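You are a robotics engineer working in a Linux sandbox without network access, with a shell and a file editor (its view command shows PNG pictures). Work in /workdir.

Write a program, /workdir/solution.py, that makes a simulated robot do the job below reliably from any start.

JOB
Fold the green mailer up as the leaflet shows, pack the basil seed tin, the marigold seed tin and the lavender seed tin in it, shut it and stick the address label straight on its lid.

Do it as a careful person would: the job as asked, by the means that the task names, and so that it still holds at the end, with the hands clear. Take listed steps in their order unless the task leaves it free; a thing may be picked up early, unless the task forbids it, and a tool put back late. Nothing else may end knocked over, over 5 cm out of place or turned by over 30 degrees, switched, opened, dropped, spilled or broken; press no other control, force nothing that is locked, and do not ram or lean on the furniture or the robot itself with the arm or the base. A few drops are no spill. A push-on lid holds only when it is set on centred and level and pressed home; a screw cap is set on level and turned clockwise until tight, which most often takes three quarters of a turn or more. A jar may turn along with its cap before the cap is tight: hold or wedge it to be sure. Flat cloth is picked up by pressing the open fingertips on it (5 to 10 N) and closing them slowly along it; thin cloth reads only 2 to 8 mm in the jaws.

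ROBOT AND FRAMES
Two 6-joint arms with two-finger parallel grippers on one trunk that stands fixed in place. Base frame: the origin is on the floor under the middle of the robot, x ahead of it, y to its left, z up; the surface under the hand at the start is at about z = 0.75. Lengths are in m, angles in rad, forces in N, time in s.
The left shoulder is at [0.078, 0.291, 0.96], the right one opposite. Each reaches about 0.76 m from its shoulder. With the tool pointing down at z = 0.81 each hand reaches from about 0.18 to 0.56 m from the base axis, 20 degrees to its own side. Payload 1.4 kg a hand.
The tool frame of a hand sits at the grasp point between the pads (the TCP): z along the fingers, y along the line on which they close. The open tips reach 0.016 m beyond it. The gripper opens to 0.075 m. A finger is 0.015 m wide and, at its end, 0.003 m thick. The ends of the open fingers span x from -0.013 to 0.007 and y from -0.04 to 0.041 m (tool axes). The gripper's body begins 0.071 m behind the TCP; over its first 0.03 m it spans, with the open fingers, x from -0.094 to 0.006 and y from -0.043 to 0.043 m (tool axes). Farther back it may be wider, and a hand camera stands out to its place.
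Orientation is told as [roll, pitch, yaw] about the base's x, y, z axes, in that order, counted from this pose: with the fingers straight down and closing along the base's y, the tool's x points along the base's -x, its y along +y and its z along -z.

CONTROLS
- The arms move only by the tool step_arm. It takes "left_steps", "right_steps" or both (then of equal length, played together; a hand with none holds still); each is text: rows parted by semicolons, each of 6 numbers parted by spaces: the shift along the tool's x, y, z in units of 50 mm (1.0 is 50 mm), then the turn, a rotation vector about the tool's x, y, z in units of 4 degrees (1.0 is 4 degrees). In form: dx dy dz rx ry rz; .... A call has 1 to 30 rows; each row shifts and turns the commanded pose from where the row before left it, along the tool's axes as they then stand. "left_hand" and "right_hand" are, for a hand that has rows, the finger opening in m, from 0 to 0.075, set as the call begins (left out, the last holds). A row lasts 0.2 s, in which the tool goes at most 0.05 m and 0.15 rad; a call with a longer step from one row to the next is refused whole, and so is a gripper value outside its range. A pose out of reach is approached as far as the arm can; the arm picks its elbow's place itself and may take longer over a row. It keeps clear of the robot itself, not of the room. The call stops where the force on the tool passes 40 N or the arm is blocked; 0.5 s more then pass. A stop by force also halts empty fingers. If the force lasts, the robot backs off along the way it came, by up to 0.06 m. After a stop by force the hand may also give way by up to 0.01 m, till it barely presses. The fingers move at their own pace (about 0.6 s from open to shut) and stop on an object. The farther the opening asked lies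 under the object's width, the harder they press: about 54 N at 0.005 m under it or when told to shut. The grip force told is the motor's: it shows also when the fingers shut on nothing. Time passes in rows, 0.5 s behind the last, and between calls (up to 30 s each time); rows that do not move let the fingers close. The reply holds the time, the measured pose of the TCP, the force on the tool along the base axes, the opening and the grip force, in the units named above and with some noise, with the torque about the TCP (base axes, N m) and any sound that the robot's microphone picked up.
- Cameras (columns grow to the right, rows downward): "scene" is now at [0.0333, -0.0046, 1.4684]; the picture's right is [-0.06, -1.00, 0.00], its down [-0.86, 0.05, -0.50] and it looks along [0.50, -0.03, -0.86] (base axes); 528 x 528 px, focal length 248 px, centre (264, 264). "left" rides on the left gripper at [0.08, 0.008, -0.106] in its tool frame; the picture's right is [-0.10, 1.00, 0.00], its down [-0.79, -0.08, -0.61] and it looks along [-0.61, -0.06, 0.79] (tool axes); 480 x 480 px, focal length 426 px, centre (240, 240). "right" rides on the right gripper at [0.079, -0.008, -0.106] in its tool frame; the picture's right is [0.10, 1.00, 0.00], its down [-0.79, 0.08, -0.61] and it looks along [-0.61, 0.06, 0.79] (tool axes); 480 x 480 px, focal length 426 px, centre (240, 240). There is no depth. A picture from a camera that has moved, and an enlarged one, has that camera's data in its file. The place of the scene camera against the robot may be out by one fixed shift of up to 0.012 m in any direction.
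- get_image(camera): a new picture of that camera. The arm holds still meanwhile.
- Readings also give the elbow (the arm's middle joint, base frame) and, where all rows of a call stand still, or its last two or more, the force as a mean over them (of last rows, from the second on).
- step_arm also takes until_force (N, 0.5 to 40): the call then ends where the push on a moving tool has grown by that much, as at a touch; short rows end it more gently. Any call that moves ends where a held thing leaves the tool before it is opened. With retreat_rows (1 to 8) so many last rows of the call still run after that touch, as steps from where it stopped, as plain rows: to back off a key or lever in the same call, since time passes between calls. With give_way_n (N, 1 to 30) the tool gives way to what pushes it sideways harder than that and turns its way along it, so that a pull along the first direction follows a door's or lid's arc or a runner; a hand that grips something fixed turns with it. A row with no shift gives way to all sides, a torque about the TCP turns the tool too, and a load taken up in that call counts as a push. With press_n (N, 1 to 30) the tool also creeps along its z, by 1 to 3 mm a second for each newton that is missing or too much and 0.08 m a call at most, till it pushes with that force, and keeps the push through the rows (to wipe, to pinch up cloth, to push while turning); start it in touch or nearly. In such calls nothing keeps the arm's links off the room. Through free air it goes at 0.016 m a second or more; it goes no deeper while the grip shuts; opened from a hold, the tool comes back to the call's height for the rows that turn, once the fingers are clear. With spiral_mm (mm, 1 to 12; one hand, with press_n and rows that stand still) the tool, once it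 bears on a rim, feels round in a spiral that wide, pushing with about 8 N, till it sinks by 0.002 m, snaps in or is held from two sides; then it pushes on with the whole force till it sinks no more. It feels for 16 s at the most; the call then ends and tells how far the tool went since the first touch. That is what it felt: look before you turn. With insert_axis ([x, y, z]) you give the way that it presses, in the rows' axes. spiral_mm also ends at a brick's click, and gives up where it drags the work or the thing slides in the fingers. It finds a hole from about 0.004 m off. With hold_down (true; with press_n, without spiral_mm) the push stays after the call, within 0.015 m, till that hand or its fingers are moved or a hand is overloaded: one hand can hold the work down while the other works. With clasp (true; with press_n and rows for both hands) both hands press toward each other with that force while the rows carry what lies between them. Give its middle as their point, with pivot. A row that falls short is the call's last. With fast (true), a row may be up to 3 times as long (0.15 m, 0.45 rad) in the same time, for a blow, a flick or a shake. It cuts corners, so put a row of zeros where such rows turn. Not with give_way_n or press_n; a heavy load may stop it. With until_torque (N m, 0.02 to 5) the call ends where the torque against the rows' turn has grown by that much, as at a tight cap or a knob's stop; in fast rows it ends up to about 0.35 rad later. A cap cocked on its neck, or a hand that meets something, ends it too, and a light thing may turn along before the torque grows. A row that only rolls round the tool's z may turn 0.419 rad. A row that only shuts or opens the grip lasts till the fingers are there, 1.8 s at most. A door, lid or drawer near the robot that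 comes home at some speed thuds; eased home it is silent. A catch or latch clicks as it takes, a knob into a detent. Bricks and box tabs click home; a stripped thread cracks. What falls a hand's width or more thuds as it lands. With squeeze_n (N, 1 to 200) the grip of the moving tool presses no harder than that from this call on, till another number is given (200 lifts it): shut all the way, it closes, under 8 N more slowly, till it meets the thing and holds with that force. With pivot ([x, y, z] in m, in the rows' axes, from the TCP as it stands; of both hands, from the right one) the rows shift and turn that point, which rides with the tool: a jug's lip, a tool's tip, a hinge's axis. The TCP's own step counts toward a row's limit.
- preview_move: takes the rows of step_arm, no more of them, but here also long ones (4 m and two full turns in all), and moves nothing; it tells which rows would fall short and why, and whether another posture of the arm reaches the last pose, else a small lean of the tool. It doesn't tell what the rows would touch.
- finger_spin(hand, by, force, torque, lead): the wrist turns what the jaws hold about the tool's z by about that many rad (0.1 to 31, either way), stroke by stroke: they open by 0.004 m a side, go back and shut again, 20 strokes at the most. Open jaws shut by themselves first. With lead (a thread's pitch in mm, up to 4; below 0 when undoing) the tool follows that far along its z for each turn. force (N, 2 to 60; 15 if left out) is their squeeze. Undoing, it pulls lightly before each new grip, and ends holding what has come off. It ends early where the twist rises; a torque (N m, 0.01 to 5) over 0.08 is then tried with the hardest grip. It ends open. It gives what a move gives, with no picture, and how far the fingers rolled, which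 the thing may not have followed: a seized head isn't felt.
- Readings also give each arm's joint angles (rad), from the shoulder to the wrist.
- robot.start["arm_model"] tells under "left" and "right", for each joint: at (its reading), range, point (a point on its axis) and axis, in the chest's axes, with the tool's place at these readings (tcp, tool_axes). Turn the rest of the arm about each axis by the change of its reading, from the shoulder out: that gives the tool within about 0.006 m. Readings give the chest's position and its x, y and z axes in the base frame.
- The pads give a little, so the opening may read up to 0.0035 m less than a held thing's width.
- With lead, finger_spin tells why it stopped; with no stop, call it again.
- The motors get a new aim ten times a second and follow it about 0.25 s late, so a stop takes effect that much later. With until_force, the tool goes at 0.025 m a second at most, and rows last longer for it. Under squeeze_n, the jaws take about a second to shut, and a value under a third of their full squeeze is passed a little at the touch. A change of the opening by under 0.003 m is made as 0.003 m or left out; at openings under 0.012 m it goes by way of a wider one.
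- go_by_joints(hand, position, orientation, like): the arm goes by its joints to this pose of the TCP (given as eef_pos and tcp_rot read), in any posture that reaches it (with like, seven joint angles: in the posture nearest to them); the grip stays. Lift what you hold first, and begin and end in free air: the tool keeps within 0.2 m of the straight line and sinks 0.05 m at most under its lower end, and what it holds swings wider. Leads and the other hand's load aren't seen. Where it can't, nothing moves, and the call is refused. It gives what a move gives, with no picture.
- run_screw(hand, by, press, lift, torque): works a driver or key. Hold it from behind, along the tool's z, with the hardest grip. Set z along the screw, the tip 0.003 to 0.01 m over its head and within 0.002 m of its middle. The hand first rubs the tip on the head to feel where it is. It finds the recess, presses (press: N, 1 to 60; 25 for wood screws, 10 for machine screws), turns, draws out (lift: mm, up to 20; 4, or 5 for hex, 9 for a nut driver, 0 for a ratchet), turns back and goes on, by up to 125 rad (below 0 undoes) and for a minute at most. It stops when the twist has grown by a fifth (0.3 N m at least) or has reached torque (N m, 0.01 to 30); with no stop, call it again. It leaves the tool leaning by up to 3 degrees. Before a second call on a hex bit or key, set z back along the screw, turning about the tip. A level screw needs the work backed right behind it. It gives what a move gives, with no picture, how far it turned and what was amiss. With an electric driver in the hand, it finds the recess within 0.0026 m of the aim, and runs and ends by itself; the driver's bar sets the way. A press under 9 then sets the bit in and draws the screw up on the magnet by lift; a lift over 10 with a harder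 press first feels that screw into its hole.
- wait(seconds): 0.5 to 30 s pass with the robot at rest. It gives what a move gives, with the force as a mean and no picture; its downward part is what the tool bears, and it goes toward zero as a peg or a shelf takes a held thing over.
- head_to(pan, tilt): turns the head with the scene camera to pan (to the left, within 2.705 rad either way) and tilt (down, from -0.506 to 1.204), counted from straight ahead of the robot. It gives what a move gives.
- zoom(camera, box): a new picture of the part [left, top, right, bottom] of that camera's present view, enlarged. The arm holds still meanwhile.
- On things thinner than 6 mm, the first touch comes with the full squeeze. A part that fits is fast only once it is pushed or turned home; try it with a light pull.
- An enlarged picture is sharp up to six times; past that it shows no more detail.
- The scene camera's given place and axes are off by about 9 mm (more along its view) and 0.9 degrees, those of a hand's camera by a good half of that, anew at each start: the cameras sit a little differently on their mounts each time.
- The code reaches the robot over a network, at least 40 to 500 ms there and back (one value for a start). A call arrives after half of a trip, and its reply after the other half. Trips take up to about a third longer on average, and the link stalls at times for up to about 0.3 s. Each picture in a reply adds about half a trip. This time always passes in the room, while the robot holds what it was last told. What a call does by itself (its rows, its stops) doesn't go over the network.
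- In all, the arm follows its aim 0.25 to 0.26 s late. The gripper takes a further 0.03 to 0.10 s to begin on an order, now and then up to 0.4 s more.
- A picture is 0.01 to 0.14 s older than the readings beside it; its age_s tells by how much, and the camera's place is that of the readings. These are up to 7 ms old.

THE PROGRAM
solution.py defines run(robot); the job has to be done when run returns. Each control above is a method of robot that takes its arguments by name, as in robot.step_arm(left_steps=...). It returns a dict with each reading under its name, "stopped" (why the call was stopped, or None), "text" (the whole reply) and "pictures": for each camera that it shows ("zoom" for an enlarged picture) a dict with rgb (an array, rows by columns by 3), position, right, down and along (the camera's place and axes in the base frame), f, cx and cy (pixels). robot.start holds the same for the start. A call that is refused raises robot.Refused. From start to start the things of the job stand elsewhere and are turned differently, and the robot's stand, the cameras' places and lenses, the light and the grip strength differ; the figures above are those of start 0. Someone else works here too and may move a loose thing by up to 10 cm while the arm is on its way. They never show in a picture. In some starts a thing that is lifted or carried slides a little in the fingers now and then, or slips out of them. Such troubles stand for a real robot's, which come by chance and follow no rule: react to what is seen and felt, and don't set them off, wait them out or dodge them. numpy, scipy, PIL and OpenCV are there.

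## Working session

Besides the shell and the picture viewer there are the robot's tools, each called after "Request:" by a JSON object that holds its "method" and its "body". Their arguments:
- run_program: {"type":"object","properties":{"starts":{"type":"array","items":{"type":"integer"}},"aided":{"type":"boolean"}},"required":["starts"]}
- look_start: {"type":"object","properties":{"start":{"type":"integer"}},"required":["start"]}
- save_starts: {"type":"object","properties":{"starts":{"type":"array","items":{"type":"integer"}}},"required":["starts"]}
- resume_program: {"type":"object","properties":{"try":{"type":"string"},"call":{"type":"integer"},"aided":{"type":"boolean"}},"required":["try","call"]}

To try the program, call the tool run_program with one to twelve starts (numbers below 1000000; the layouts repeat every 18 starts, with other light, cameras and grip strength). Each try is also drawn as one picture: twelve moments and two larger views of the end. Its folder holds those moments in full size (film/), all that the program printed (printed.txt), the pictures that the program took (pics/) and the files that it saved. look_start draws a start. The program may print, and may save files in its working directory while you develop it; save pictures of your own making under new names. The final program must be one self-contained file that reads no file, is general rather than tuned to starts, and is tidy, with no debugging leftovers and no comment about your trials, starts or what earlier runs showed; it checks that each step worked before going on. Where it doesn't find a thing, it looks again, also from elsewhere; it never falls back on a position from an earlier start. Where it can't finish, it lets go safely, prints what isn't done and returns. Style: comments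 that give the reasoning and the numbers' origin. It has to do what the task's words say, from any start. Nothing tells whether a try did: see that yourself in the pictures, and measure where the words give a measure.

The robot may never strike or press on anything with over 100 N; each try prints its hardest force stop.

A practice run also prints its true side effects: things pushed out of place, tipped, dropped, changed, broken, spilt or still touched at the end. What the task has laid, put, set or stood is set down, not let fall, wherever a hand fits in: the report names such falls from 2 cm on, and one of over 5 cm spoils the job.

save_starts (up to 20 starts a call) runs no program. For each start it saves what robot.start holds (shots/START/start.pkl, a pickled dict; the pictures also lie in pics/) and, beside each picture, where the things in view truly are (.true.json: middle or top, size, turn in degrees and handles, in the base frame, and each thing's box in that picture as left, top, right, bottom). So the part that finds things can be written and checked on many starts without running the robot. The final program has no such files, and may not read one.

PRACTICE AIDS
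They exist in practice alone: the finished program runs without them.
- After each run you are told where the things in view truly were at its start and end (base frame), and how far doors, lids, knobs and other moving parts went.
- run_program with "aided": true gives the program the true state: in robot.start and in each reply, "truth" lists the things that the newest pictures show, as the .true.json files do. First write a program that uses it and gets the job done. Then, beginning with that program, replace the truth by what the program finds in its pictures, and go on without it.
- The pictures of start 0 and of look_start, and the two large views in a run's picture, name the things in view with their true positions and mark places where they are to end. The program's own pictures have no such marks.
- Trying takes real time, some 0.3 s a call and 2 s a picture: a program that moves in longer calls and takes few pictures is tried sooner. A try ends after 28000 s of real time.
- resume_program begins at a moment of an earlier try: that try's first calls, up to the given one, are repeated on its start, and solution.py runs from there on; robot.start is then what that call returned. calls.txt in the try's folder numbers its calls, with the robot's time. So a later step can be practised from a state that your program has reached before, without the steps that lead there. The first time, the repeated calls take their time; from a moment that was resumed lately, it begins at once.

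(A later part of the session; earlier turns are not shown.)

```bash
cd /workdir && ls && wc -l src/*.py dev/*.py && cat src/a_geo.py
```

```text
__pycache__
dev
pics
runs
shots
solution.py
src
start0
view
   277 src/a_geo.py
   385 src/b_motion.py
   193 src/d_moves.py
   445 src/e_job.py
    58 dev/aid.py
    75 dev/chk.py
    27 dev/e1.py
    17 dev/e2.py
    20 dev/e3.py
    22 dev/e4.py
    24 dev/e5.py
    22 dev/e6.py
    31 dev/e7.py
    23 dev/e8.py
    13 dev/e9.py
    38 dev/errfit.py
    57 dev/flat.py
    82 dev/geo.py
    49 dev/kin.py
    16 dev/mont.py
   134 dev/mot.py
    24 dev/off.py
    25 dev/plan.py
    17 dev/rect.py
    34 dev/shape.py
    28 dev/x0.py
    88 dev/x0_old.py
    30 dev/x1.py
    11 dev/x2.py
    10 dev/x3.py
    24 dev/x4.py
    17 dev/x5.py
    20 dev/x6.py
    20 dev/x7.py
    20 dev/x8.py
     6 dev/y1.py
     7 dev/y2.py
  2389 total
"""Fold the green mailer, pack three seed tins, shut it and label it.

Lengths are in mm, angles in degrees (joints in rad), forces in N. A pose is a 4 x 4 matrix.
The box frame has its origin on the table under the middle of the mailer's floor, x to the right
along the front wall, y toward the lid and z up. "side" is +1 for right and -1 for left.
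"""
import re

import cv2
import numpy as np
from scipy.ndimage import map_coordinates
from scipy.optimize import least_squares
from scipy.spatial.distance import cdist
from scipy.spatial.transform import Rotation

X, Y, Z = np.eye(3)
RIGHT, LEFT = 1, -1
NAME = {RIGHT: "right", LEFT: "left"}
TABLE_Z = 750.0  # given with the task


class Trouble(Exception):
    """A step could not be done as planned; the caller looks again and decides."""


# ---------------------------------------------------------------- geometry

def sin(deg):
    return np.sin(np.radians(deg))


def cos(deg):
    return np.cos(np.radians(deg))


def unit(v):
    return np.asarray(v, float) / np.linalg.norm(v)


def cross(a, b):
    return np.array([a[1] * b[2] - a[2] * b[1], a[2] * b[0] - a[0] * b[2], a[0] * b[1] - a[1] * b[0]])


def exp_rot(v):
    """Rotation matrix of a rotation vector in rad."""
    t = np.linalg.norm(v)
    if t < 1e-12:
        return np.eye(3)
    k = np.array([[0, -v[2], v[1]], [v[2], 0, -v[0]], [-v[1], v[0], 0]]) / t
    return np.eye(3) + np.sin(t) * k + (1 - np.cos(t)) * k @ k


def log_rot(r):
    return Rotation.from_matrix(r).as_rotvec()


def pose(r=np.eye(3), p=(0, 0, 0)):
    t = np.eye(4)
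    t[:3, :3], t[:3, 3] = r, p
    return t


def shift(x, y, z):
    return pose(p=(x, y, z))


def turn(axis, deg, about=(0, 0, 0)):
    r = exp_rot(np.asarray(axis, float) * np.radians(deg))
    return pose(r, about - r @ about)


def inverse(t):
    return pose(t[:3, :3].T, -t[:3, :3].T @ t[:3, 3])


def apply(t, points):
    """Moves points by a pose, or by each of a stack of poses."""
    return np.asarray(points, float) @ np.swapaxes(t[..., :3, :3], -1, -2) + (t[:3, 3] if t.ndim == 2 else t[:, None, :3, 3])


def blend(a, b, f):
    w = log_rot(b[:3, :3] @ a[:3, :3].T)
    return pose(exp_rot(w * f) @ a[:3, :3], a[:3, 3] + f * (b[:3, 3] - a[:3, 3]))


def gap(a, b):
    """Distance (mm) and angle (degrees) between two poses."""
    return np.linalg.norm(a[:3, 3] - b[:3, 3]), np.degrees(np.linalg.norm(log_rot(a[:3, :3] @ b[:3, :3].T)))


def hand_pose(tip, back, camera):
    """Pose of the fingertips: back points from them to the wrist, camera roughly to the camera's side."""
    z = -unit(back)
    x = unit(camera - (np.dot(camera, z)) * z)
    return pose(np.c_[x, cross(z, x), z], tip)


def box_frame(x, y, yaw):
    """Box frame in the base frame; yaw 0 has the lid pointing straight away from the robot."""
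    x, y, yaw = np.broadcast_arrays(x, y, yaw)
    o = 0.0 * x
    rows = [[sin(yaw), cos(yaw), o, x], [-cos(yaw), sin(yaw), o, y], [o, o, o + 1, o + TABLE_Z], [o, o, o, o + 1]]
    return np.moveaxis(np.array(rows), (0, 1), (-2, -1))


def place_of(frame):
    return np.array([frame[0, 3], frame[1, 3], np.degrees(np.arctan2(frame[1, 1], frame[0, 1]))])


# ---------------------------------------------------------------- the mailer
# Measured on enlarged pictures of the flat blank. The card is 2 thick and bends about its middle.

FLOOR_X, FLOOR_Y = 85.75, 53.5  # creases of the side walls, and of the front and back walls
WALL = 49.7                     # height of the walls
EAR_X, TOP_X, INNER_X = 83.3, 135.7, 140.5
LID_Y, WING_X, TUCK_Y = 103.4, 77.3, 207.0
MID = 1.0


def both_halves(half):
    return half + [(-x, y) for x, y in reversed(half)]


def mailer_panels():
    """name: (parent, point on the crease, axis of folding up, outline in the flat blank)."""
    ear = [(EAR_X, 55.2), (128.5, 55.3), (132.3, 59.2), (132.3, 86.2), (107.8, 100.2), (EAR_X, 102.0)]
    tuck = [(73.3, TUCK_Y), (73.3, 233), (71, 242), (64, 250), (53, 253.3)]
    wing = [(WING_X, 104.5), (88.5, 109.5), (99.5, 119.5), (109.5, 134), (119.1, 149.8), (119.1, 189.4), (WING_X, 204.7)]
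    panels = {
        "floor": (None, None, None, both_halves([(FLOOR_X, -FLOOR_Y), (FLOOR_X, FLOOR_Y)])),
        "front": ("floor", (0, -FLOOR_Y), -X, both_halves([(EAR_X, -103.0), (EAR_X, -FLOOR_Y)])),
        "back": ("floor", (0, FLOOR_Y), X, both_halves([(EAR_X, FLOOR_Y), (EAR_X, LID_Y)])),
        "lid": ("back", (0, LID_Y), X, both_halves([(WING_X, LID_Y), (WING_X, TUCK_Y)])),
        "tuck": ("lid", (0, TUCK_Y), X, both_halves(tuck))}
    for side in (RIGHT, LEFT):
        def strip(x0, x1, y0, y1):
            return [(x0, -y0), (x1, -y1), (x1, y1), (x0, y0)]
        parts = {"front ear": ("front", EAR_X, [(x, -y) for x, y in reversed(ear)]),
                 "back ear": ("back", EAR_X, ear),
                 "outer": ("floor", FLOOR_X, strip(FLOOR_X, TOP_X, 53.8, 53.8)),
                 "top": (("outer", side), TOP_X, strip(TOP_X, INNER_X, 51.8, 51.5)),
                 "inner": (("top", side), INNER_X, strip(INNER_X, 188.5, 51.5, 48.3)),
                 "wing": ("lid", WING_X, wing)}
        for name, (parent, crease, outline) in parts.items():
            outline = [(side * x, y) for x, y in outline][::side]
            panels[name, side] = (parent, (side * crease, 0), -side * Y, outline)
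    return {name: (parent, at and np.array([*at, MID]), axis, np.array([(x, y, MID) for x, y in outline]))
            for name, (parent, at, axis, outline) in panels.items()}


PANELS = mailer_panels()


def panel_poses(angles):
    """For each panel, the pose that takes its points from the flat blank to the box frame."""
    poses = {"floor": np.eye(4)}
    for name, (parent, at, axis, _) in PANELS.items():
        if parent:
            poses[name] = poses[parent] @ turn(axis, angles.get(name, 0), at)
    return poses


# ---------------------------------------------------------------- the arms

TIP = shift(0, 0, 16)  # the fingertips end 16 beyond the TCP
DOWN = np.diag([-1.0, 1, -1])
JOINTS = [0, 1, 3, 4, 5, 6]  # the third of the seven readings is a dummy
# From readings of small free moves and of pressing on the table: a joint stays put until its aim
# leads by SLACK (rad), and gives way by 1 / STIFFNESS (rad per N mm).
SLACK = np.array([.005, .020, .010, .009, .011, .011])
STIFFNESS = np.array([70, 70, 70, 10, 10.5, 10]) * 1000.0
LEVER = np.array([450, 450, 400, 250, 200, 100])  # about how far a rad of each joint moves the hand


class Arm:
    """Kinematics of one arm, with the errors of its readings as far as they have been measured."""

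    def __init__(self, start, side):
        self.side, self.name = side, NAME[side]
        model, chest = start["arm_model"][self.name], np.array(start["chest position"])
        self.at, self.range = np.array(model["at"])[JOINTS], np.array(model["range"])[JOINTS]
        self.points = (np.array(model["point"])[JOINTS] + chest) * 1000
        self.axes = np.array([unit(a) for a in np.array(model["axis"])[JOINTS]])
        axes = Rotation.from_matrix(np.array(model["tool_axes"]).T).as_matrix()
        self.tool = pose(axes, (np.array(model["tcp"]) + chest) * 1000)
        self.offset = np.zeros(6)                      # true minus read joint angles
        self.sag = np.array([0, 0, 0, .015, 0, 0])     # rad per N m of gravity's torque
        self.mount = np.eye(4)                         # true against given place of the hand's camera
        # Link lengths for the closed-form solution, with the upper arm upright and the rest level.
        tcp, p, _ = self.chain([0, 0, np.pi / 2, 0, np.pi / 2, 0])
        self.foot, self.shoulder = p[0, :2], np.array([p[1, 0] - p[0, 0], p[1, 2]])
        self.upper, self.fore = np.linalg.norm(p[2] - p[1]), np.linalg.norm(p[3] - p[2])
        self.crook = np.arctan2(p[3, 2] - p[2, 2], p[3, 0] - p[2, 0])
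        self.knuckle = p[4, 0] - p[3, 0]
        self.wrist = apply(inverse(tcp @ TIP), [p[4, 0], p[5, 1], p[5, 2]])

    def chain(self, q):
        """TCP pose, and a point and the direction of each joint's axis."""
        r, p, points, axes = np.eye(3), np.zeros(3), [], []
        for point, axis, angle in zip(self.points, self.axes, q - self.at):
            points.append(r @ point + p)
            axes.append(r @ axis)
            step = exp_rot(axis * angle)
            p, r = p + r @ (point - step @ point), r @ step
        return pose(r, p) @ self.tool, np.array(points), np.array(axes)

    def jacobian(self, q):
        tcp, points, axes = self.chain(q)
        tip = tcp @ TIP
        return np.vstack([np.cross(axes, tip[:3, 3] - points).T, axes.T]), tip

    def gravity(self, q):
        """Rough torque of the arm's weight about each joint (N m); it only has to scale the sag."""
        tcp, p, axes = self.chain(q)
        at = np.array([p[1], (p[1] + p[2]) / 2, (p[2] + p[3]) / 2, (p[3] + p[4]) / 2, p[5], p[5] + 40 * tcp[:3, 2]])
        mass = np.array([0, 1.4, 1.0, .45, .4, .7])
        return np.array([cross(mass[j:] @ (at[j:] - p[j]), -.00981 * Z) @ axes[j] for j in range(6)])

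    def true_joints(self, q):
        return q + self.offset + self.sag * self.gravity(q)

    def tip(self, q):
        """Where the fingertips truly are at the joint readings q."""
        return self.chain(self.true_joints(q))[0] @ TIP

    def closed_form(self, tip):
        """Joint angles, elbow up, and the room (rad) left to limits, full stretch and singular poses.
        Takes one pose or a stack of them."""
        def dot(a, b):
            return (a * b).sum(-1)

        x, z = tip[..., :3, 0], tip[..., :3, 2]
        wrist = tip[..., :3, :3] @ self.wrist + tip[..., :3, 3]
        out = (wrist - [*self.foot, 0]) * [1, 1, 0]
        radius = np.sqrt(dot(out, out))
        u = out / radius[..., None]
        n = u[..., [1, 0, 2]] * [-1, 1, 0]
        pitch = np.arctan2(-z[..., 2], dot(z, u))
        a5 = u * np.sin(pitch)[..., None] + Z * np.cos(pitch)[..., None]
        r = radius - self.shoulder[0] - self.knuckle * np.cos(pitch)
        h = wrist[..., 2] - self.shoulder[1] + self.knuckle * np.sin(pitch)
        c = (r * r + h * h - self.upper ** 2 - self.fore ** 2) / (2 * self.upper * self.fore)
        bend = np.arccos(np.clip(c, -1, 1))
        q2 = np.arctan2(r, h) - np.arctan2(self.fore * np.sin(bend), self.upper + self.fore * np.cos(bend))
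        q3, q5 = bend + self.crook, np.arccos(np.clip(self.side * dot(z, n), -1, 1))
        # The left arm is the mirror image of the right one.
        q = np.stack([self.side * np.arctan2(u[..., 1], u[..., 0]), q2, q3, pitch + np.pi / 2 - q2 - q3, q5,
                      self.side * np.arctan2(dot(x, np.cross(a5, z)), -dot(x, a5))], -1)
        return q, np.min([(q - self.range[:, 0]).min(-1), (self.range[:, 1] - q).min(-1), np.where(c < 1, bend - .25, .75 - c),
                          np.minimum(q5, np.pi - q5) - .25, (radius - 90) / 150], 0)

    def regular(self, q):
        """Whether rows can lead through q: elbow and wrist bent, the wrist in front of the shoulder."""
        out = self.shoulder[0] + self.upper * np.sin(q[1]) + self.fore * np.sin(q[1] + q[2] - self.crook)
        return q[2] - self.crook > .2 and .2 < q[4] < np.pi - .2 and out + self.knuckle * np.sin(q[1] + q[2] + q[3]) > 70

    def refine(self, tip, q):
        for _ in range(6):
            j, now = self.jacobian(q)
            error = np.r_[tip[:3, 3] - now[:3, 3], log_rot(tip[:3, :3] @ now[:3, :3].T)]
            if np.abs(error[:3]).max() < .01 and np.abs(error[3:]).max() < 1e-4:
                break
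            q = q + np.linalg.lstsq(j, error, rcond=1e-6)[0]
        return q

    def solve(self, tip):
        """Joint readings at which the fingertips are truly at this pose."""
        q, room = self.closed_form(tip)
        if room > -.1:
            q = self.refine(tip, q)
            q = q - self.offset - self.sag * self.gravity(q)
            if min((q - self.range[:, 0]).min(), (self.range[:, 1] - q).min()) > .025:
                return q
        raise Trouble(f"the {self.name} hand can't reach {np.round(tip[:3, 3])}")

    def room(self, tips):
        return self.closed_form(np.array(tips))[1].min()
```

```bash
cd /workdir && cat src/b_motion.py
```

```text
# ---------------------------------------------------------------- keeping clear

def block(centre, size):
    """An obstacle: centre is a pose or a point."""
    centre = np.asarray(centre, float)
    return inverse(centre if centre.ndim == 2 else shift(*centre)), np.array(size) / 2


def mailer_blocks(frame, angles):
    poses = panel_poses(angles)
    return [block(frame @ poses[name] @ shift(*(p.min(0) + p.max(0)) / 2), np.ptp(p, axis=0) + 2 * Z)
            for name, (_, _, _, p) in PANELS.items()]


# Balls (x, y, z, radius) that fill a finger and the hand, from the fingertips; after the given sizes and
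# the hand cameras' pictures. A finger is a wedge: straight on the camera's side, sloping on the other.
FINGER = np.array([(0, 1, -4, 5), (-3, 2, -15, 8), (-11, 3, -28, 13), (-6, 6, -45, 12), (-32, 6, -48, 12),
                   (-8, 11, -66, 15), (-42, 11, -67, 15), (-78, 12, -74, 16)], float)
PALM = np.array([(x, y, -92, 22) for x in (-14, -45, -76) for y in (-26, 0, 26)] +
                [(-44, 0, -128, 31), (-44, 0, -155, 31), (20, 0, -136, 14), (50, 0, -136, 14), (86, 0, -135, 27)], float)


def hand_balls(width):
    finger = FINGER + (0, width / 2, 0, 0)
    return np.vstack([finger, finger * (1, -1, 1, 1), PALM])


def placed(balls, at):
    return np.c_[apply(at, balls[:, :3]), balls[:, 3]]


def arm_balls(arm, q, width):
    """Balls that fill the hand, the wrist and forearm, and the upper arm with the shoulder."""
    tcp, p, axes = arm.chain(arm.true_joints(q))
    wrist = p[4] + axes[4] * ((p[5] - p[4]) @ axes[4])
    fore = [wrist + np.outer([-20, 18, 55], axes[4]), p[3] + np.outer([-20, 20], axes[3]), np.linspace(p[2], p[3], 7)]
    upper = [np.linspace(p[1], p[2], 5)[:-1], p[0] - np.outer([0, 45], Z)]
    return placed(hand_balls(width), tcp @ TIP), np.c_[np.vstack(fore), [44, 46, 50, 44, 44] + [38] * 7], np.c_[np.vstack(upper), np.full(6, 50)]


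def apart(a, b):
    return (cdist(a[:, :3], b[:, :3]) - a[:, 3:] - b[:, 3]).min()


class Obstacles:
    def __init__(self, blocks, balls=np.array([[0, 0, 0, 0.0]])):
        self.frames, self.halves = np.array([b[0] for b in blocks]), np.array([b[1] for b in blocks])
        self.balls = balls

    def distance(self, centres, radii=0):
        """From the blocks to a set of balls, or to each of a stack of sets."""
        least = np.inf
        for frame, half in zip(self.frames, self.halves):
            beyond = np.abs(apply(frame, centres)) - half
            outside = np.sqrt((np.maximum(beyond, 0) ** 2).sum(-1))
            least = np.minimum(least, (outside + np.minimum(beyond.max(-1), 0) - radii).min(-1))
        return least

    def clearance(self, arm, q, width):
        hand, fore, upper = arm_balls(arm, q, width)
        moving = np.vstack([hand, fore])
        return min(self.distance(moving[:, :3], moving[:, 3]), apart(self.balls, moving),
                   apart(upper, np.vstack([hand, self.balls])), apart(hand[-3:], fore[3:]) + 12)


def find_route(arm, start, goal, width, obstacles):
    """Joint-space corners from start to goal that keep clear; grows a tree from either end."""
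    def clearance(q):
        return obstacles.clearance(arm, q, width)

    ends = [(q, clearance(q)) for q in (start, goal)]

    def free(a, b):
        for q in np.linspace(a, b, 2 + int(np.abs(b - a) @ LEVER / 14))[1:]:
            # 22 mm on the way, less only next to an end that is itself closer to something
            need = min([22] + [c - 2 + .05 * np.abs(q - end) @ LEVER for end, c in ends])
            if clearance(q) < need or not arm.regular(q):
                return False
        return True

    if free(start, goal):
        return [goal]
    random, trees = np.random.default_rng(0), ([[start]], [[goal]])
    for attempt in range(400):
        via = start + (goal - start) * random.choice([0, .5, 1]) + random.normal(size=6) * min(.15 + attempt / 150, .6)
        via = np.clip(via, arm.range[:, 0] + .1, arm.range[:, 1] - .1)
        if not arm.regular(via) or clearance(via) < 22:
            continue
        ways = [min(tree, key=lambda way: np.abs(way[-1] - via) @ LEVER) for tree in trees]
        joined = [free(way[-1], via) for way in ways]
        if all(joined):
            corners, route = ways[0] + [via] + ways[1][::-1], [start]
            while len(corners) > 1:
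                far = next(i for i in range(len(corners) - 1, 0, -1) if i == 1 or free(corners[0], corners[i]))
                corners = corners[far:]
                route.append(corners[0])
            return route[1:]
        for tree, way, ok in zip(trees, ways, joined):
            if ok:
                tree.append(way + [via])
    raise Trouble(f"no clear way for the {arm.name} hand")


# ---------------------------------------------------------------- choosing a place on the table

def card_points(angles):
    poses = panel_poses(angles)
    points = np.vstack([apply(poses[name], np.vstack([p, (p + np.roll(p, 1, 0)) / 2])) for name, (_, _, _, p) in PANELS.items()])
    return points[np.unique(np.round(points / 25), axis=0, return_index=True)[1]]


def grid(*axes):
    return np.stack(np.meshgrid(*axes), -1).reshape(-1, len(axes))


class Placer:
    """Rates places (x, y, yaw) of the mailer for a step. The step lists its needs: for each telling
    moment {side: (pose in the box frame, opening)}. A rating of 1 is ample room, 0 is none."""

    def __init__(self, arms, things, edge):
        self.arms, self.things, self.edge = arms, Obstacles(things), edge

    def on_table(self, frames, card):
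        supported = apply(frames, [(x, y, 0) for x in (-35, 35) for y in (-20, 50)])[..., 0].min(-1) - self.edge
        return np.minimum(1 + supported / 15, self.things.distance(apply(frames, card)) / 20)

    def bounds(self, places, needs, card):
        """Ratings without the forearms; quick, for many places at once."""
        frames, rating = box_frame(*places.T), np.full(len(places), 1.5)
        poses = [(side, *need[side]) for need in needs for side in need]
        for side, tip, _ in poses:
            left = rating > -.3
            rating[left] = np.minimum(rating[left], self.arms[side].closed_form(frames[left] @ tip)[1] / .3)
        left = rating > -.3
        rating[left] = np.minimum(rating[left], self.on_table(frames[left], card))
        for _, tip, _ in poses:
            if tip[2, 3] < (55 if abs(tip[0, 3]) > 65 else 8):  # fingers that may press down need the table under them
                rating = np.minimum(rating, ((frames @ tip)[:, 0, 3] - self.edge - 10) / 25)
        for side, tip, width in poses:
            left, balls = rating > -.3, hand_balls(width)
            rating[left] = np.minimum(rating[left], self.things.distance(apply(frames[left] @ tip, balls[:, :3]), balls[:, 3]) / 25)
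        return rating

    def forearms(self, place, needs):
        rating = 1.5
        for need in needs:
            arms = []
            for side, (tip, width) in need.items():
                arm = self.arms[side]
                hand, fore, upper = arm_balls(arm, arm.closed_form(box_frame(*place) @ tip)[0] - arm.offset, width)
                room = min(self.things.distance(fore[:, :3], fore[:, 3]), apart(upper, hand), (fore[:, 2] - fore[:, 3]).min() - TABLE_Z)
                tray = Obstacles([block(box_frame(*place) @ shift(0, 0, 25), (174, 108, 52))])
                rating = min(rating, room / 25, apart(hand[-3:], fore[3:]) / 15, tray.distance(fore[:, :3], fore[:, 3]) / 15)
                arms.append((hand, fore))
            if len(arms) == 2:
                rating = min(rating, apart(arms[0][1], np.vstack(arms[1])) / 20, apart(arms[0][0], arms[1][1]) / 20)
        return rating

    def rate(self, place, needs, card):
        return min(self.bounds(np.array([place]), needs, card)[0], self.forearms(place, needs))

    def best(self, near, needs, card):
        """The best place and its rating; of equally good ones, the nearest."""
        best, top, rated = near, -np.inf, -1
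        coarse = grid(np.arange(self.edge + 20, 520, 14), np.arange(-300, 170, 16), np.arange(-96, 61, 6))
        for fine in (False, True):
            places = best + grid(*np.outer([4, 5, 2], np.arange(-3, 4))) if fine else coarse
            cost = np.hypot(*(places - near)[:, :2].T) / 1500 + np.abs(places - near)[:, 2] / 400
            bounds = self.bounds(places, needs, card)
            for k in np.argsort(cost - bounds)[:150]:
                if bounds[k] - cost[k] <= top:
                    break
                rating = min(bounds[k], self.forearms(places[k], needs))
                if rating - cost[k] > top:
                    best, top, rated = places[k], rating - cost[k], rating
        return best, rated

    def way(self, start, goal, grips, card):
        """Places that lead round the other things toward goal, as far as one of the grips reaches, and that grip."""
        vias = (start + goal) / 2 + grid(*np.outer([25, 25, (goal - start)[2] / 10], np.arange(-4, 5)))
        f = np.linspace(0, 1, 13)[:, None, None]
        ways = np.swapaxes((1 - f) ** 2 * start + 2 * f * (1 - f) * (2 * vias - (start + goal) / 2) + f ** 2 * goal, 0, 1)
        lack = 1 - np.minimum(self.on_table(box_frame(*ways.reshape(-1, 3).T), card), 1).reshape(len(ways), -1)
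        length = np.linalg.norm(np.diff(ways, axis=1) * [1, 1, 2], axis=2).sum(1)
        way = ways[np.argmin((lack ** 2).sum(1) + length / 300)]

        def reach(grip):
            ratings = self.bounds(way, [grip], card[:1])
            for k in range(0, 13, 3):
                ratings[k] = min(ratings[k], self.forearms(way[k], [grip])) if ratings[:k + 1].min() > 0 else 0
            ratings = np.minimum.accumulate(ratings)
            count = (ratings > .2).sum()
            return count, ratings[count - 1]

        (count, _), grip = max(((reach(grip), grip) for grip in grips), key=lambda option: option[0])
        if count < 2:
            raise Trouble("the mailer can't be moved from where it lies")
        return way[:count], grip


# ---------------------------------------------------------------- moving

def between(a, b, step, twist):
    """Poses after a up to b, at most step mm and twist degrees apart."""
    distance, angle = gap(a, b)
    n = max(1, int(np.ceil(max(distance / step, angle / twist))))
    return [blend(a, b, k / n) for k in range(1, n + 1)]


class Hand:
    """One arm's readings and orders. Its soft, sticky joints are aimed beyond where they are to go:
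    by the slack, by what the wanted push bends them, and by a trim learnt from the readings."""

    def __init__(self, start, side):
        self.arm, self.side, self.name, self.adrift = Arm(start, side), side, NAME[side], False
        self.read(start)
        self.start_anew()

    def read(self, reply):
        turned = Rotation.from_euler("xyz", reply[self.name + "_tcp_rot"]).as_matrix() @ DOWN
        self.tcp = pose(turned, np.array(reply[self.name + "_eef_pos"]) * 1000)
        # The pose is given with more digits than the joints.
        self.q = self.arm.refine(self.tcp @ TIP, np.array(reply[self.name + "_joint angles"])[JOINTS])
        self.width = reply[self.name + "_gripper_width"] * 1000
        self.force = np.array(reply[self.name + "_ft_force"])
        self.adrift |= f"{self.name} hand out of reach" in reply.get("text", "")

    def start_anew(self):
        """After a stop, the robot counts rows from where the hand is."""
        self.aim, self.goal, self.target = self.tcp, self.q, self.q
        self.lead, self.trim, self.push = np.zeros(6), np.zeros(6), np.zeros(3)

    @property
    def tip(self):
        return self.arm.tip(self.q)

    @property
    def wanted(self):
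        return self.arm.tip(self.goal)

    @property
    def lag(self):
        return self.wanted[:3, 3] - self.tip[:3, 3]

    def aims(self, goals, push, trim):
        """TCP aims for a run of joint goals; push and trim fade to their new values over five rows."""
        aims = []
        for k, goal in enumerate(goals, 1):
            f = min(1, k / min(5, len(goals)))
            force = self.push + f * (push - self.push)
            target = goal + self.trim + f * (trim - self.trim) + force @ self.arm.jacobian(goal)[0][:3] / STIFFNESS
            self.lead = np.clip(self.lead + 8 * (target - self.target), -SLACK, SLACK)
            self.target = target
            aims.append(self.arm.chain(target + self.lead)[0])
        self.goal, self.push, self.trim = goals[-1], push, trim
        return aims

    def row(self, aim):
        step, self.aim = inverse(self.aim) @ aim, aim
        return " ".join(f"{v:.5f}" for v in np.r_[step[:3, 3] / 50, np.degrees(log_rot(step[:3, :3])) / 4])

    def corrected_trim(self, limit, free=None):
        """The trim that takes up what the hand lacks (but not along free), pushing with limit N at most."""
        j, _ = self.arm.jacobian(self.q)
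        error = j @ (self.goal - self.q)
        if free is not None:
            error[:3] -= free * (error[:3] @ free)
        trim = self.trim + .8 * np.linalg.solve(j, error)
        force = np.linalg.solve(j.T, STIFFNESS * trim)[:3]
        return trim * min(1, limit / (np.linalg.norm(force) + 1e-9))


class Body:
    """Moves of one or both hands. Poses are those of the fingertips, in the base frame."""

    def __init__(self, robot):
        self.robot, self.clicks = robot, 0
        self.hands = {side: Hand(robot.start, side) for side in (RIGHT, LEFT)}

    def call(self, control, **arguments):
        reply = getattr(self.robot, control)(**arguments)
        for hand in self.hands.values():
            hand.read(reply)
        self.clicks += "".join(re.findall("heard:.*", reply["text"])).count("click")
        return reply

    def play(self, goals, widths={}, pushes={}, trims={}, **options):
        """Plays lists of joint goals, a row each. Pushes stay until changed, trims end unless given."""
        count = max(map(len, goals.values()))
        aims = {side: self.hands[side].aims(run + run[-1:] * (count - len(run)), np.array(pushes.get(side, self.hands[side].push), float),
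                                            trims.get(side, np.zeros(6))) for side, run in goals.items()}
        options.update({NAME[side] + "_hand": width / 1000 for side, width in widths.items()})
        while count:
            rows, numbers = {side: [] for side in aims}, []
            for k in range(count):
                # A call has up to 30 rows, each up to 50 mm and 8.6 degrees long.
                legs = {side: (self.hands[side].aim, run[k]) for side, run in aims.items()}
                parts = max(len(between(*leg, 48, 8.3)) for leg in legs.values())
                if len(numbers) + parts > 30:
                    break
                numbers += [k] * parts
                for side, leg in legs.items():
                    rows[side] += [self.hands[side].row(blend(*leg, (i + 1) / parts)) for i in range(parts)]
            stop = self.call("step_arm", **options, **{NAME[side] + "_steps": ";".join(run) for side, run in rows.items()})["stopped"]
            done = numbers[-1] + 1
            if stop and "left the tool" in stop:
                # Card that gives way in the jaws ends the call as well. Both hands then lose their aims.
                row = re.search(r"row (\d+)", stop)
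                done = numbers[min(int(row[1]), len(numbers)) - 1] if row else 0
                for side, hand in self.hands.items():
                    aims.setdefault(side, [hand.aim] * count)
                    hand.aim = hand.tcp
            elif stop:
                for hand in self.hands.values():
                    hand.start_anew()
                raise Trouble(f"a move was stopped: {stop}")
            aims, count = {side: run[done:] for side, run in aims.items()}, count - done

    def joint_goals(self, paths, step):
        """Straight legs through each hand's poses; both hands take each leg in the same time."""
        paths = {side: [self.hands[side].wanted] + (p if isinstance(p, list) else [p]) for side, p in paths.items()}
        goals = {side: [] for side in paths}
        for k in range(max(map(len, paths.values())) - 1):
            legs = {side: (p + p[-1:] * (k + 1))[k:k + 2] for side, p in paths.items()}
            n = max(len(between(*leg, step, min(step * .4, 7))) for leg in legs.values())
            for side, leg in legs.items():
                goals[side] += [self.hands[side].arm.solve(blend(*leg, (i + 1) / n)) for i in range(n)]
        return goals

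    def move(self, paths, step=12, widths={}, pushes={}, keep=False):
        """step is the way per row of 0.2 s; keep retains the trims."""
        goals = {side: run + run[-1:] for side, run in self.joint_goals(paths, step).items()}
        self.play(goals, widths, pushes, {side: self.hands[side].trim * keep for side in paths})

    def follow(self, paths, limit, step=8, rows=2, free=None, widths={}, pushes={}):
        """Moves against a resistance: a few rows at a time, each time making up for the lag."""
        goals = self.joint_goals(paths, step)
        for first in range(0, max(map(len, goals.values())), rows):
            self.play({side: run[first:first + rows] for side, run in goals.items()}, {} if first else widths, pushes,
                      {side: self.hands[side].corrected_trim(limit, free) for side in paths})

    def settle(self, side, limit=4, within=1.2, rounds=3, free=None):
        hand = self.hands[side]
        for _ in range(rounds):
            lag = hand.lag if free is None else hand.lag - free * (hand.lag @ free)
            if np.linalg.norm(lag) < within:
                break
            self.play({side: [hand.goal] * 2}, trims={side: hand.corrected_trim(limit, free)})

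    def press(self, side, force, rows=5):
        hand = self.hands[side]
        self.play({side: [hand.goal] * rows}, pushes={side: force}, trims={side: hand.trim})

    def grip(self, side, width, squeeze=200):
        hand = self.hands[side]
        self.play({side: [hand.goal] * (6 if squeeze < 200 else 3)}, {side: width}, trims={side: hand.trim}, squeeze_n=squeeze)

    def obstacles(self, side, blocks):
        other = self.hands[-side]
        return Obstacles(blocks, np.vstack(arm_balls(other.arm, other.q, other.width)))

    def travel(self, side, goal, blocks, width=None):
        """Through free air to a pose or to joint angles, round the blocks and the other arm."""
        hand = self.hands[side]
        goal = hand.arm.solve(goal) if np.ndim(goal) == 2 else np.array(goal, float)
        route = find_route(hand.arm, hand.goal, goal, max(hand.width, width or 0), self.obstacles(side, blocks))
        goals = []
        for a, b in zip([hand.goal] + route, route):
            fine = np.linspace(a, b, 40)
            tcps = [hand.arm.chain(q)[0] for q in fine]
            # Rows of 35 mm or 7 degrees, and no joint faster than 0.12 rad a row.
            rows = np.cumsum([0] + [max(*(gap(s, t) / np.array([35, 7])), np.abs(fine[1] - a).max() / .12, 1e-6)
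                                    for s, t in zip(tcps, tcps[1:])])
            goals += [a + (b - a) * f for f in np.interp(np.linspace(0, rows[-1], int(rows[-1]) + 2), rows, np.linspace(0, 1, 40))]
        self.play({side: goals + [goal]}, {} if width is None else {side: width}, {side: np.zeros(3)})
        if hand.adrift or np.abs(hand.q - goal).max() > .08:
            # The robot has cut a row short and counts on from elsewhere; an absolute order sets that right.
            tcp = hand.arm.chain(goal)[0]
            self.call("go_by_joints", hand=hand.name, position=list(tcp[:3, 3] / 1000), like=list(np.insert(goal, 2, 0)),
                      orientation=list(Rotation.from_matrix(tcp[:3, :3] @ DOWN).as_euler("xyz")))
            hand.aim, hand.lead, hand.adrift = tcp, np.zeros(6), False
            if np.abs(hand.q - goal).max() > .08:
                raise Trouble(f"the {hand.name} hand did not get where it was sent")
```

```bash
cd /workdir && cat src/d_moves.py
```

```text
# ---------------------------------------------------------------- the hands' poses, in the box frame

def lean(right, back):
    """Direction from the fingertips to the wrist of a hand that leans by so many degrees."""
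    return unit([np.tan(np.radians(right)), np.tan(np.radians(back)), 1])


def back_off(distance):
    return shift(0, 0, -distance)


def touching(point, back, camera, finger=None, width=0):
    """Pose that has at point the camera-side corner of the fingertip which lies toward finger."""
    axes = hand_pose((0, 0, 0), back, camera)
    across = 0 if finger is None else np.sign(axes[:3, 1] @ finger) * width / 2
    return shift(*(point - apply(axes, (6, across, 0)))) @ axes


def along(keys, parts):
    keys = np.array(keys, float)
    return [a + (b - a) * f for a, b in zip(keys, keys[1:]) for f in np.linspace(0, 1, parts + 1)[1:]]


def floor_hold(side, x=30, y=0, back=0):
    """Fingertips on the floor; the hand leans out over its own side wall to leave room for the other."""
    return touching(np.array([side * x, y, 2]), lean(side * 36, back), side * X)


def drag_grips():
    """Shut fingers of both hands on the flat blank, far enough apart to turn it."""
    spots = [(55, 0), (110, -30), (110, 30), (165, 0), (55, 150)]
    holds = {side: [touching(np.array([side * x, y, 2]), lean(side * out, -back), unit([side, -toward, 0]))
                    for x, y in spots for out, back, toward in ((25, 0, 0), (10, 20, 1))] for side in (RIGHT, LEFT)}
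    return [{RIGHT: (right, 0), LEFT: (left, 0)} for right in holds[RIGHT] for left in holds[LEFT]
            if min(right[0, 3] - left[0, 3], apart(placed(hand_balls(0), right), placed(hand_balls(0), left)) * 4) > 150]


def wall_grips(angle):
    """Pinches on the front wall, beside its thumb notch."""
    wall = panel_poses({"front": angle})["front"]
    return [{side: (wall @ hand_pose((x, -FLOOR_Y - 25, MID), (sin(out), -cos(out), 0), camera * X), 30)}
            for side in (RIGHT, LEFT) for camera in (1, -1) for x in (-35, 35) for out in (-15 * camera, 15 * camera, 35 * camera)]


class Edge:
    """The free edge of a flat flap. A fingertip is too blunt to get under it. So one finger presses on
    the card behind the crease, the other squeezes against the edge and lifts it by friction as the
    hand tilts; the crease keeps enough of that bend for a fingertip."""
    opening = 40

    def __init__(self, point, outward, span, camera, camera_lean):
        self.point, self.outward, self.span, self.camera = np.array(point, float), outward, span, camera
        self.upright = Z + camera * np.tan(np.radians(camera_lean))

    def pry(self, tilt):
        # Turned by 4 degrees so that the fingertip's lowest corner meets the edge first.
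        heel = self.point - self.span * self.outward + 2 * Z
        flat = touching(heel, self.upright, self.camera, -self.outward, self.span + 6)
        return turn(cross(self.outward, Z), tilt, heel) @ turn(cross(self.outward, self.camera), 4, heel) @ flat

    def lift(self, inward, z, slope=30):
        back = self.upright + self.outward * np.tan(np.radians(slope))
        return touching(self.point - inward * self.outward + z * Z, back, self.camera, self.outward, self.opening)


FRONT_EDGE = Edge((-72, -103, 0), -Y, 62, -X, 28)
HOLD_FOR_FRONT = floor_hold(RIGHT, 48, 20)
# The back wall is folded with the lid pointing to the right: the robot is then toward +x.
TUCK_EDGE = Edge((0, 253.3, 0), Y, 62, X, 10)
HOLD_FOR_BACK = touching(np.array([0, -13, 2]), lean(12, -13), X)


def side_edge(side):
    return Edge((side * 188.5, -22, 0), side * X, 46, -Y, 14)


def front_arc(angle):
    radius = np.interp(angle, [10, 60], [45, 38])
    return FRONT_EDGE.lift(WALL - radius * cos(angle), 1 + radius * sin(angle))


def lid_grasp(back, lid, x=-15, y=TUCK_Y - 11):
    """The jaws reach over the tuck onto the lid and hold both as one flat piece."""
    return panel_poses({"back": back, "lid": lid})["lid"] @ hand_pose((x, y, MID), (sin(9), cos(9), 0), X)


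def ear_push(side, wall, angle, wall_angle):
    """Shut fingers on the outside of an ear of the "front" or "back" wall. A push high up would tip the
    wall inward and jam the ear on the card below it, so the tips begin low and rise. Later they sink
    again, and their drag keeps the wall from being pushed outward."""
    out, end = np.interp(angle, [20, 80], [41, 34]), -1 if wall == "front" else 1
    ear = panel_poses({wall: wall_angle, (wall + " ear", side): angle})[wall + " ear", side]
    x, y, _ = apply(ear, (side * (EAR_X + out), end * (FLOOR_Y + 14), -5))
    at = x, y, np.interp(angle, [0, 55, 150], [11, 25, 15])
    if wall == "front":
        return hand_pose(at, lean(side * 42, np.interp(angle, [10, 150], [-18, 7])), side * X)
    # Held sideways, the hand clears the lid's wing.
    return hand_pose(at, lean(side * np.interp(angle, [40, 120], [42, 28]), np.interp(angle, [10, 150], [4, -33])), -Y)


def ear_grasp(side, wall, wall_angle):
    """Pinch from above on an ear that is folded in."""
    _, crease, axis, _ = PANELS[wall]
    end = np.sign(crease[1])
    return turn(axis, wall_angle - 90, crease) @ hand_pose((side * EAR_X, end * (FLOOR_Y - 27), 28), lean(0, -12 - 8 * end), -Y)


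def inner_wall(side, outer, roll):
    """roll is the angle of the inner wall against the outer one; the narrow top takes little of it."""
    return panel_poses({("outer", side): outer, ("top", side): roll / 8, ("inner", side): roll * 7 / 8})["inner", side]


def on_inner_wall(side, outer, roll, depth):
    return apply(inner_wall(side, outer, roll), (side * (188.5 - depth), -12, 0))


def rim_push(side, roll, overlap, off=0):
    """Shut, upright fingers with the inner wall's rim on their back, so much above the tip. Pushed
    edgewise like this, the inner wall rises and the outer wall stays flat."""
    return touching(on_inner_wall(side, 0, roll, 0) + (side * (3.5 + off), 0, -overlap), lean(0, -14), -Y)


def face_push(side, roll):
    return touching(on_inner_wall(side, 0, roll, 19), lean(side * 25, -14), -Y, -side * X, 6)


def inner_grasp(side, outer, roll):
    return inner_wall(side, outer, roll) @ hand_pose((side * 166.5, -6, MID), (side * cos(14), -sin(14), 0), -Y)


def straddle(side, outer, height, slope, width):
    """The outer finger's tip on the outer wall, height from its crease; the other finger is over the box."""
    at = apply(turn(-side * Y, outer, (side * FLOOR_X, 0, MID)), (side * (FLOOR_X + height), -12, 0))
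    return touching(at, lean(side * slope, -14), -Y, side * X, width)


def ridge_press(side, swing, height, width=58):
    """The inner finger keeps the rolled wall shut with its straight edge, while the open hand swings
    round it by so many degrees until the other finger stands over the wall's ridge."""
    back = lean(side * np.interp(swing, [0, 80], [0, -4]), np.interp(swing, [0, 60], [-14, -28]))
    return touching(np.array([side * 80.5, -18, height]), back, (side * sin(swing), -cos(swing), 0), (-side, -1, 0), width)


def ridge_hold(side, y=0):
    """The sloping side of the shut fingers lies on a finished side wall, the hand well outside the box."""
    return hand_pose((side * 87, y, 52), lean(side * 34, 0), (-side * cos(35), -sin(35), 0)) @ shift(13, 0, 9)


def lid_poses(opened, tuck=0):
    """The panels with the tray finished and the lid opened by so many degrees; 90 is upright."""
    return panel_poses({"back": 90, "lid": 90 - opened, "tuck": tuck})


def tuck_grasp(side, out, opened=90, tuck=0):
    """Pinch over the tuck's rim; the hand leans out to its own side by so many degrees."""
    return lid_poses(opened, tuck)["tuck"] @ hand_pose((side * (out - 10), TUCK_Y + 19, MID), (side * sin(out), cos(out), 0), side * X)


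def over_tuck(side, out, opened, tuck):
    """The open jaws stand upright over the tuck's rim, the back finger the nearer to it."""
    rim, upright = (apply(lid_poses(*angles)["tuck"], TUCK_EDGE.point) for angles in ((opened, tuck), (90, 0)))
    return shift(*(rim - upright + (opened - 90) * np.array([0, -.3, .1]))) @ tuck_grasp(side, out)


def wing_push(side, angle):
    """Shut fingers on the outside of a wing of the upright lid."""
    wing = panel_poses({"back": 90, ("wing", side): angle})["wing", side]
    at = apply(wing, (side * (WING_X + np.interp(angle, [20, 80], [26, 29])), LID_Y + 60, -5))
    return hand_pose(at, lean(side * 52, np.interp(angle, [0, 150], [8, -35])), side * X)


def lid_push(side, opened, width, forward):
    """The back finger is on the lid's outside, 27 from the tuck's crease, or hooks that crease while
    the lid leans back. The hand leans forward by so many degrees."""
    lid = lid_poses(opened)["lid"]
    at = apply(lid, (side * 10, TUCK_Y - 27, 0)) if opened < 90 else apply(lid, (side * 10, TUCK_Y, 0)) - np.interp(opened, [90, 130], [27, 20]) * Z
    return touching(at, lean(side * 22, -forward), side * X, Y, width)


def wedge(opened, tuck):
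    """The arguments of lid_push that put the front fingertip on the tuck, as far from the crease."""
    return opened, 54 * cos(tuck / 2) + 2, tuck / 2 - opened


def tin_grasp(foot, toward):
    """Pinch on a tin that stands at foot; the hand leans 25 degrees toward its camera's side."""
    return hand_pose(np.add(foot, 6 * Z), Z + np.tan(np.radians(25)) * np.array(toward), np.array(toward))


# The first tin goes to the back, the others in front of it on either side: 7 apart and clear of the wings.
TIN_PLACES = [tin_grasp((0, 20, 2), -Y), tin_grasp((43, -5, 2), -X), tin_grasp((-43, -5, 2), (-cos(20), -sin(20), 0))]
```

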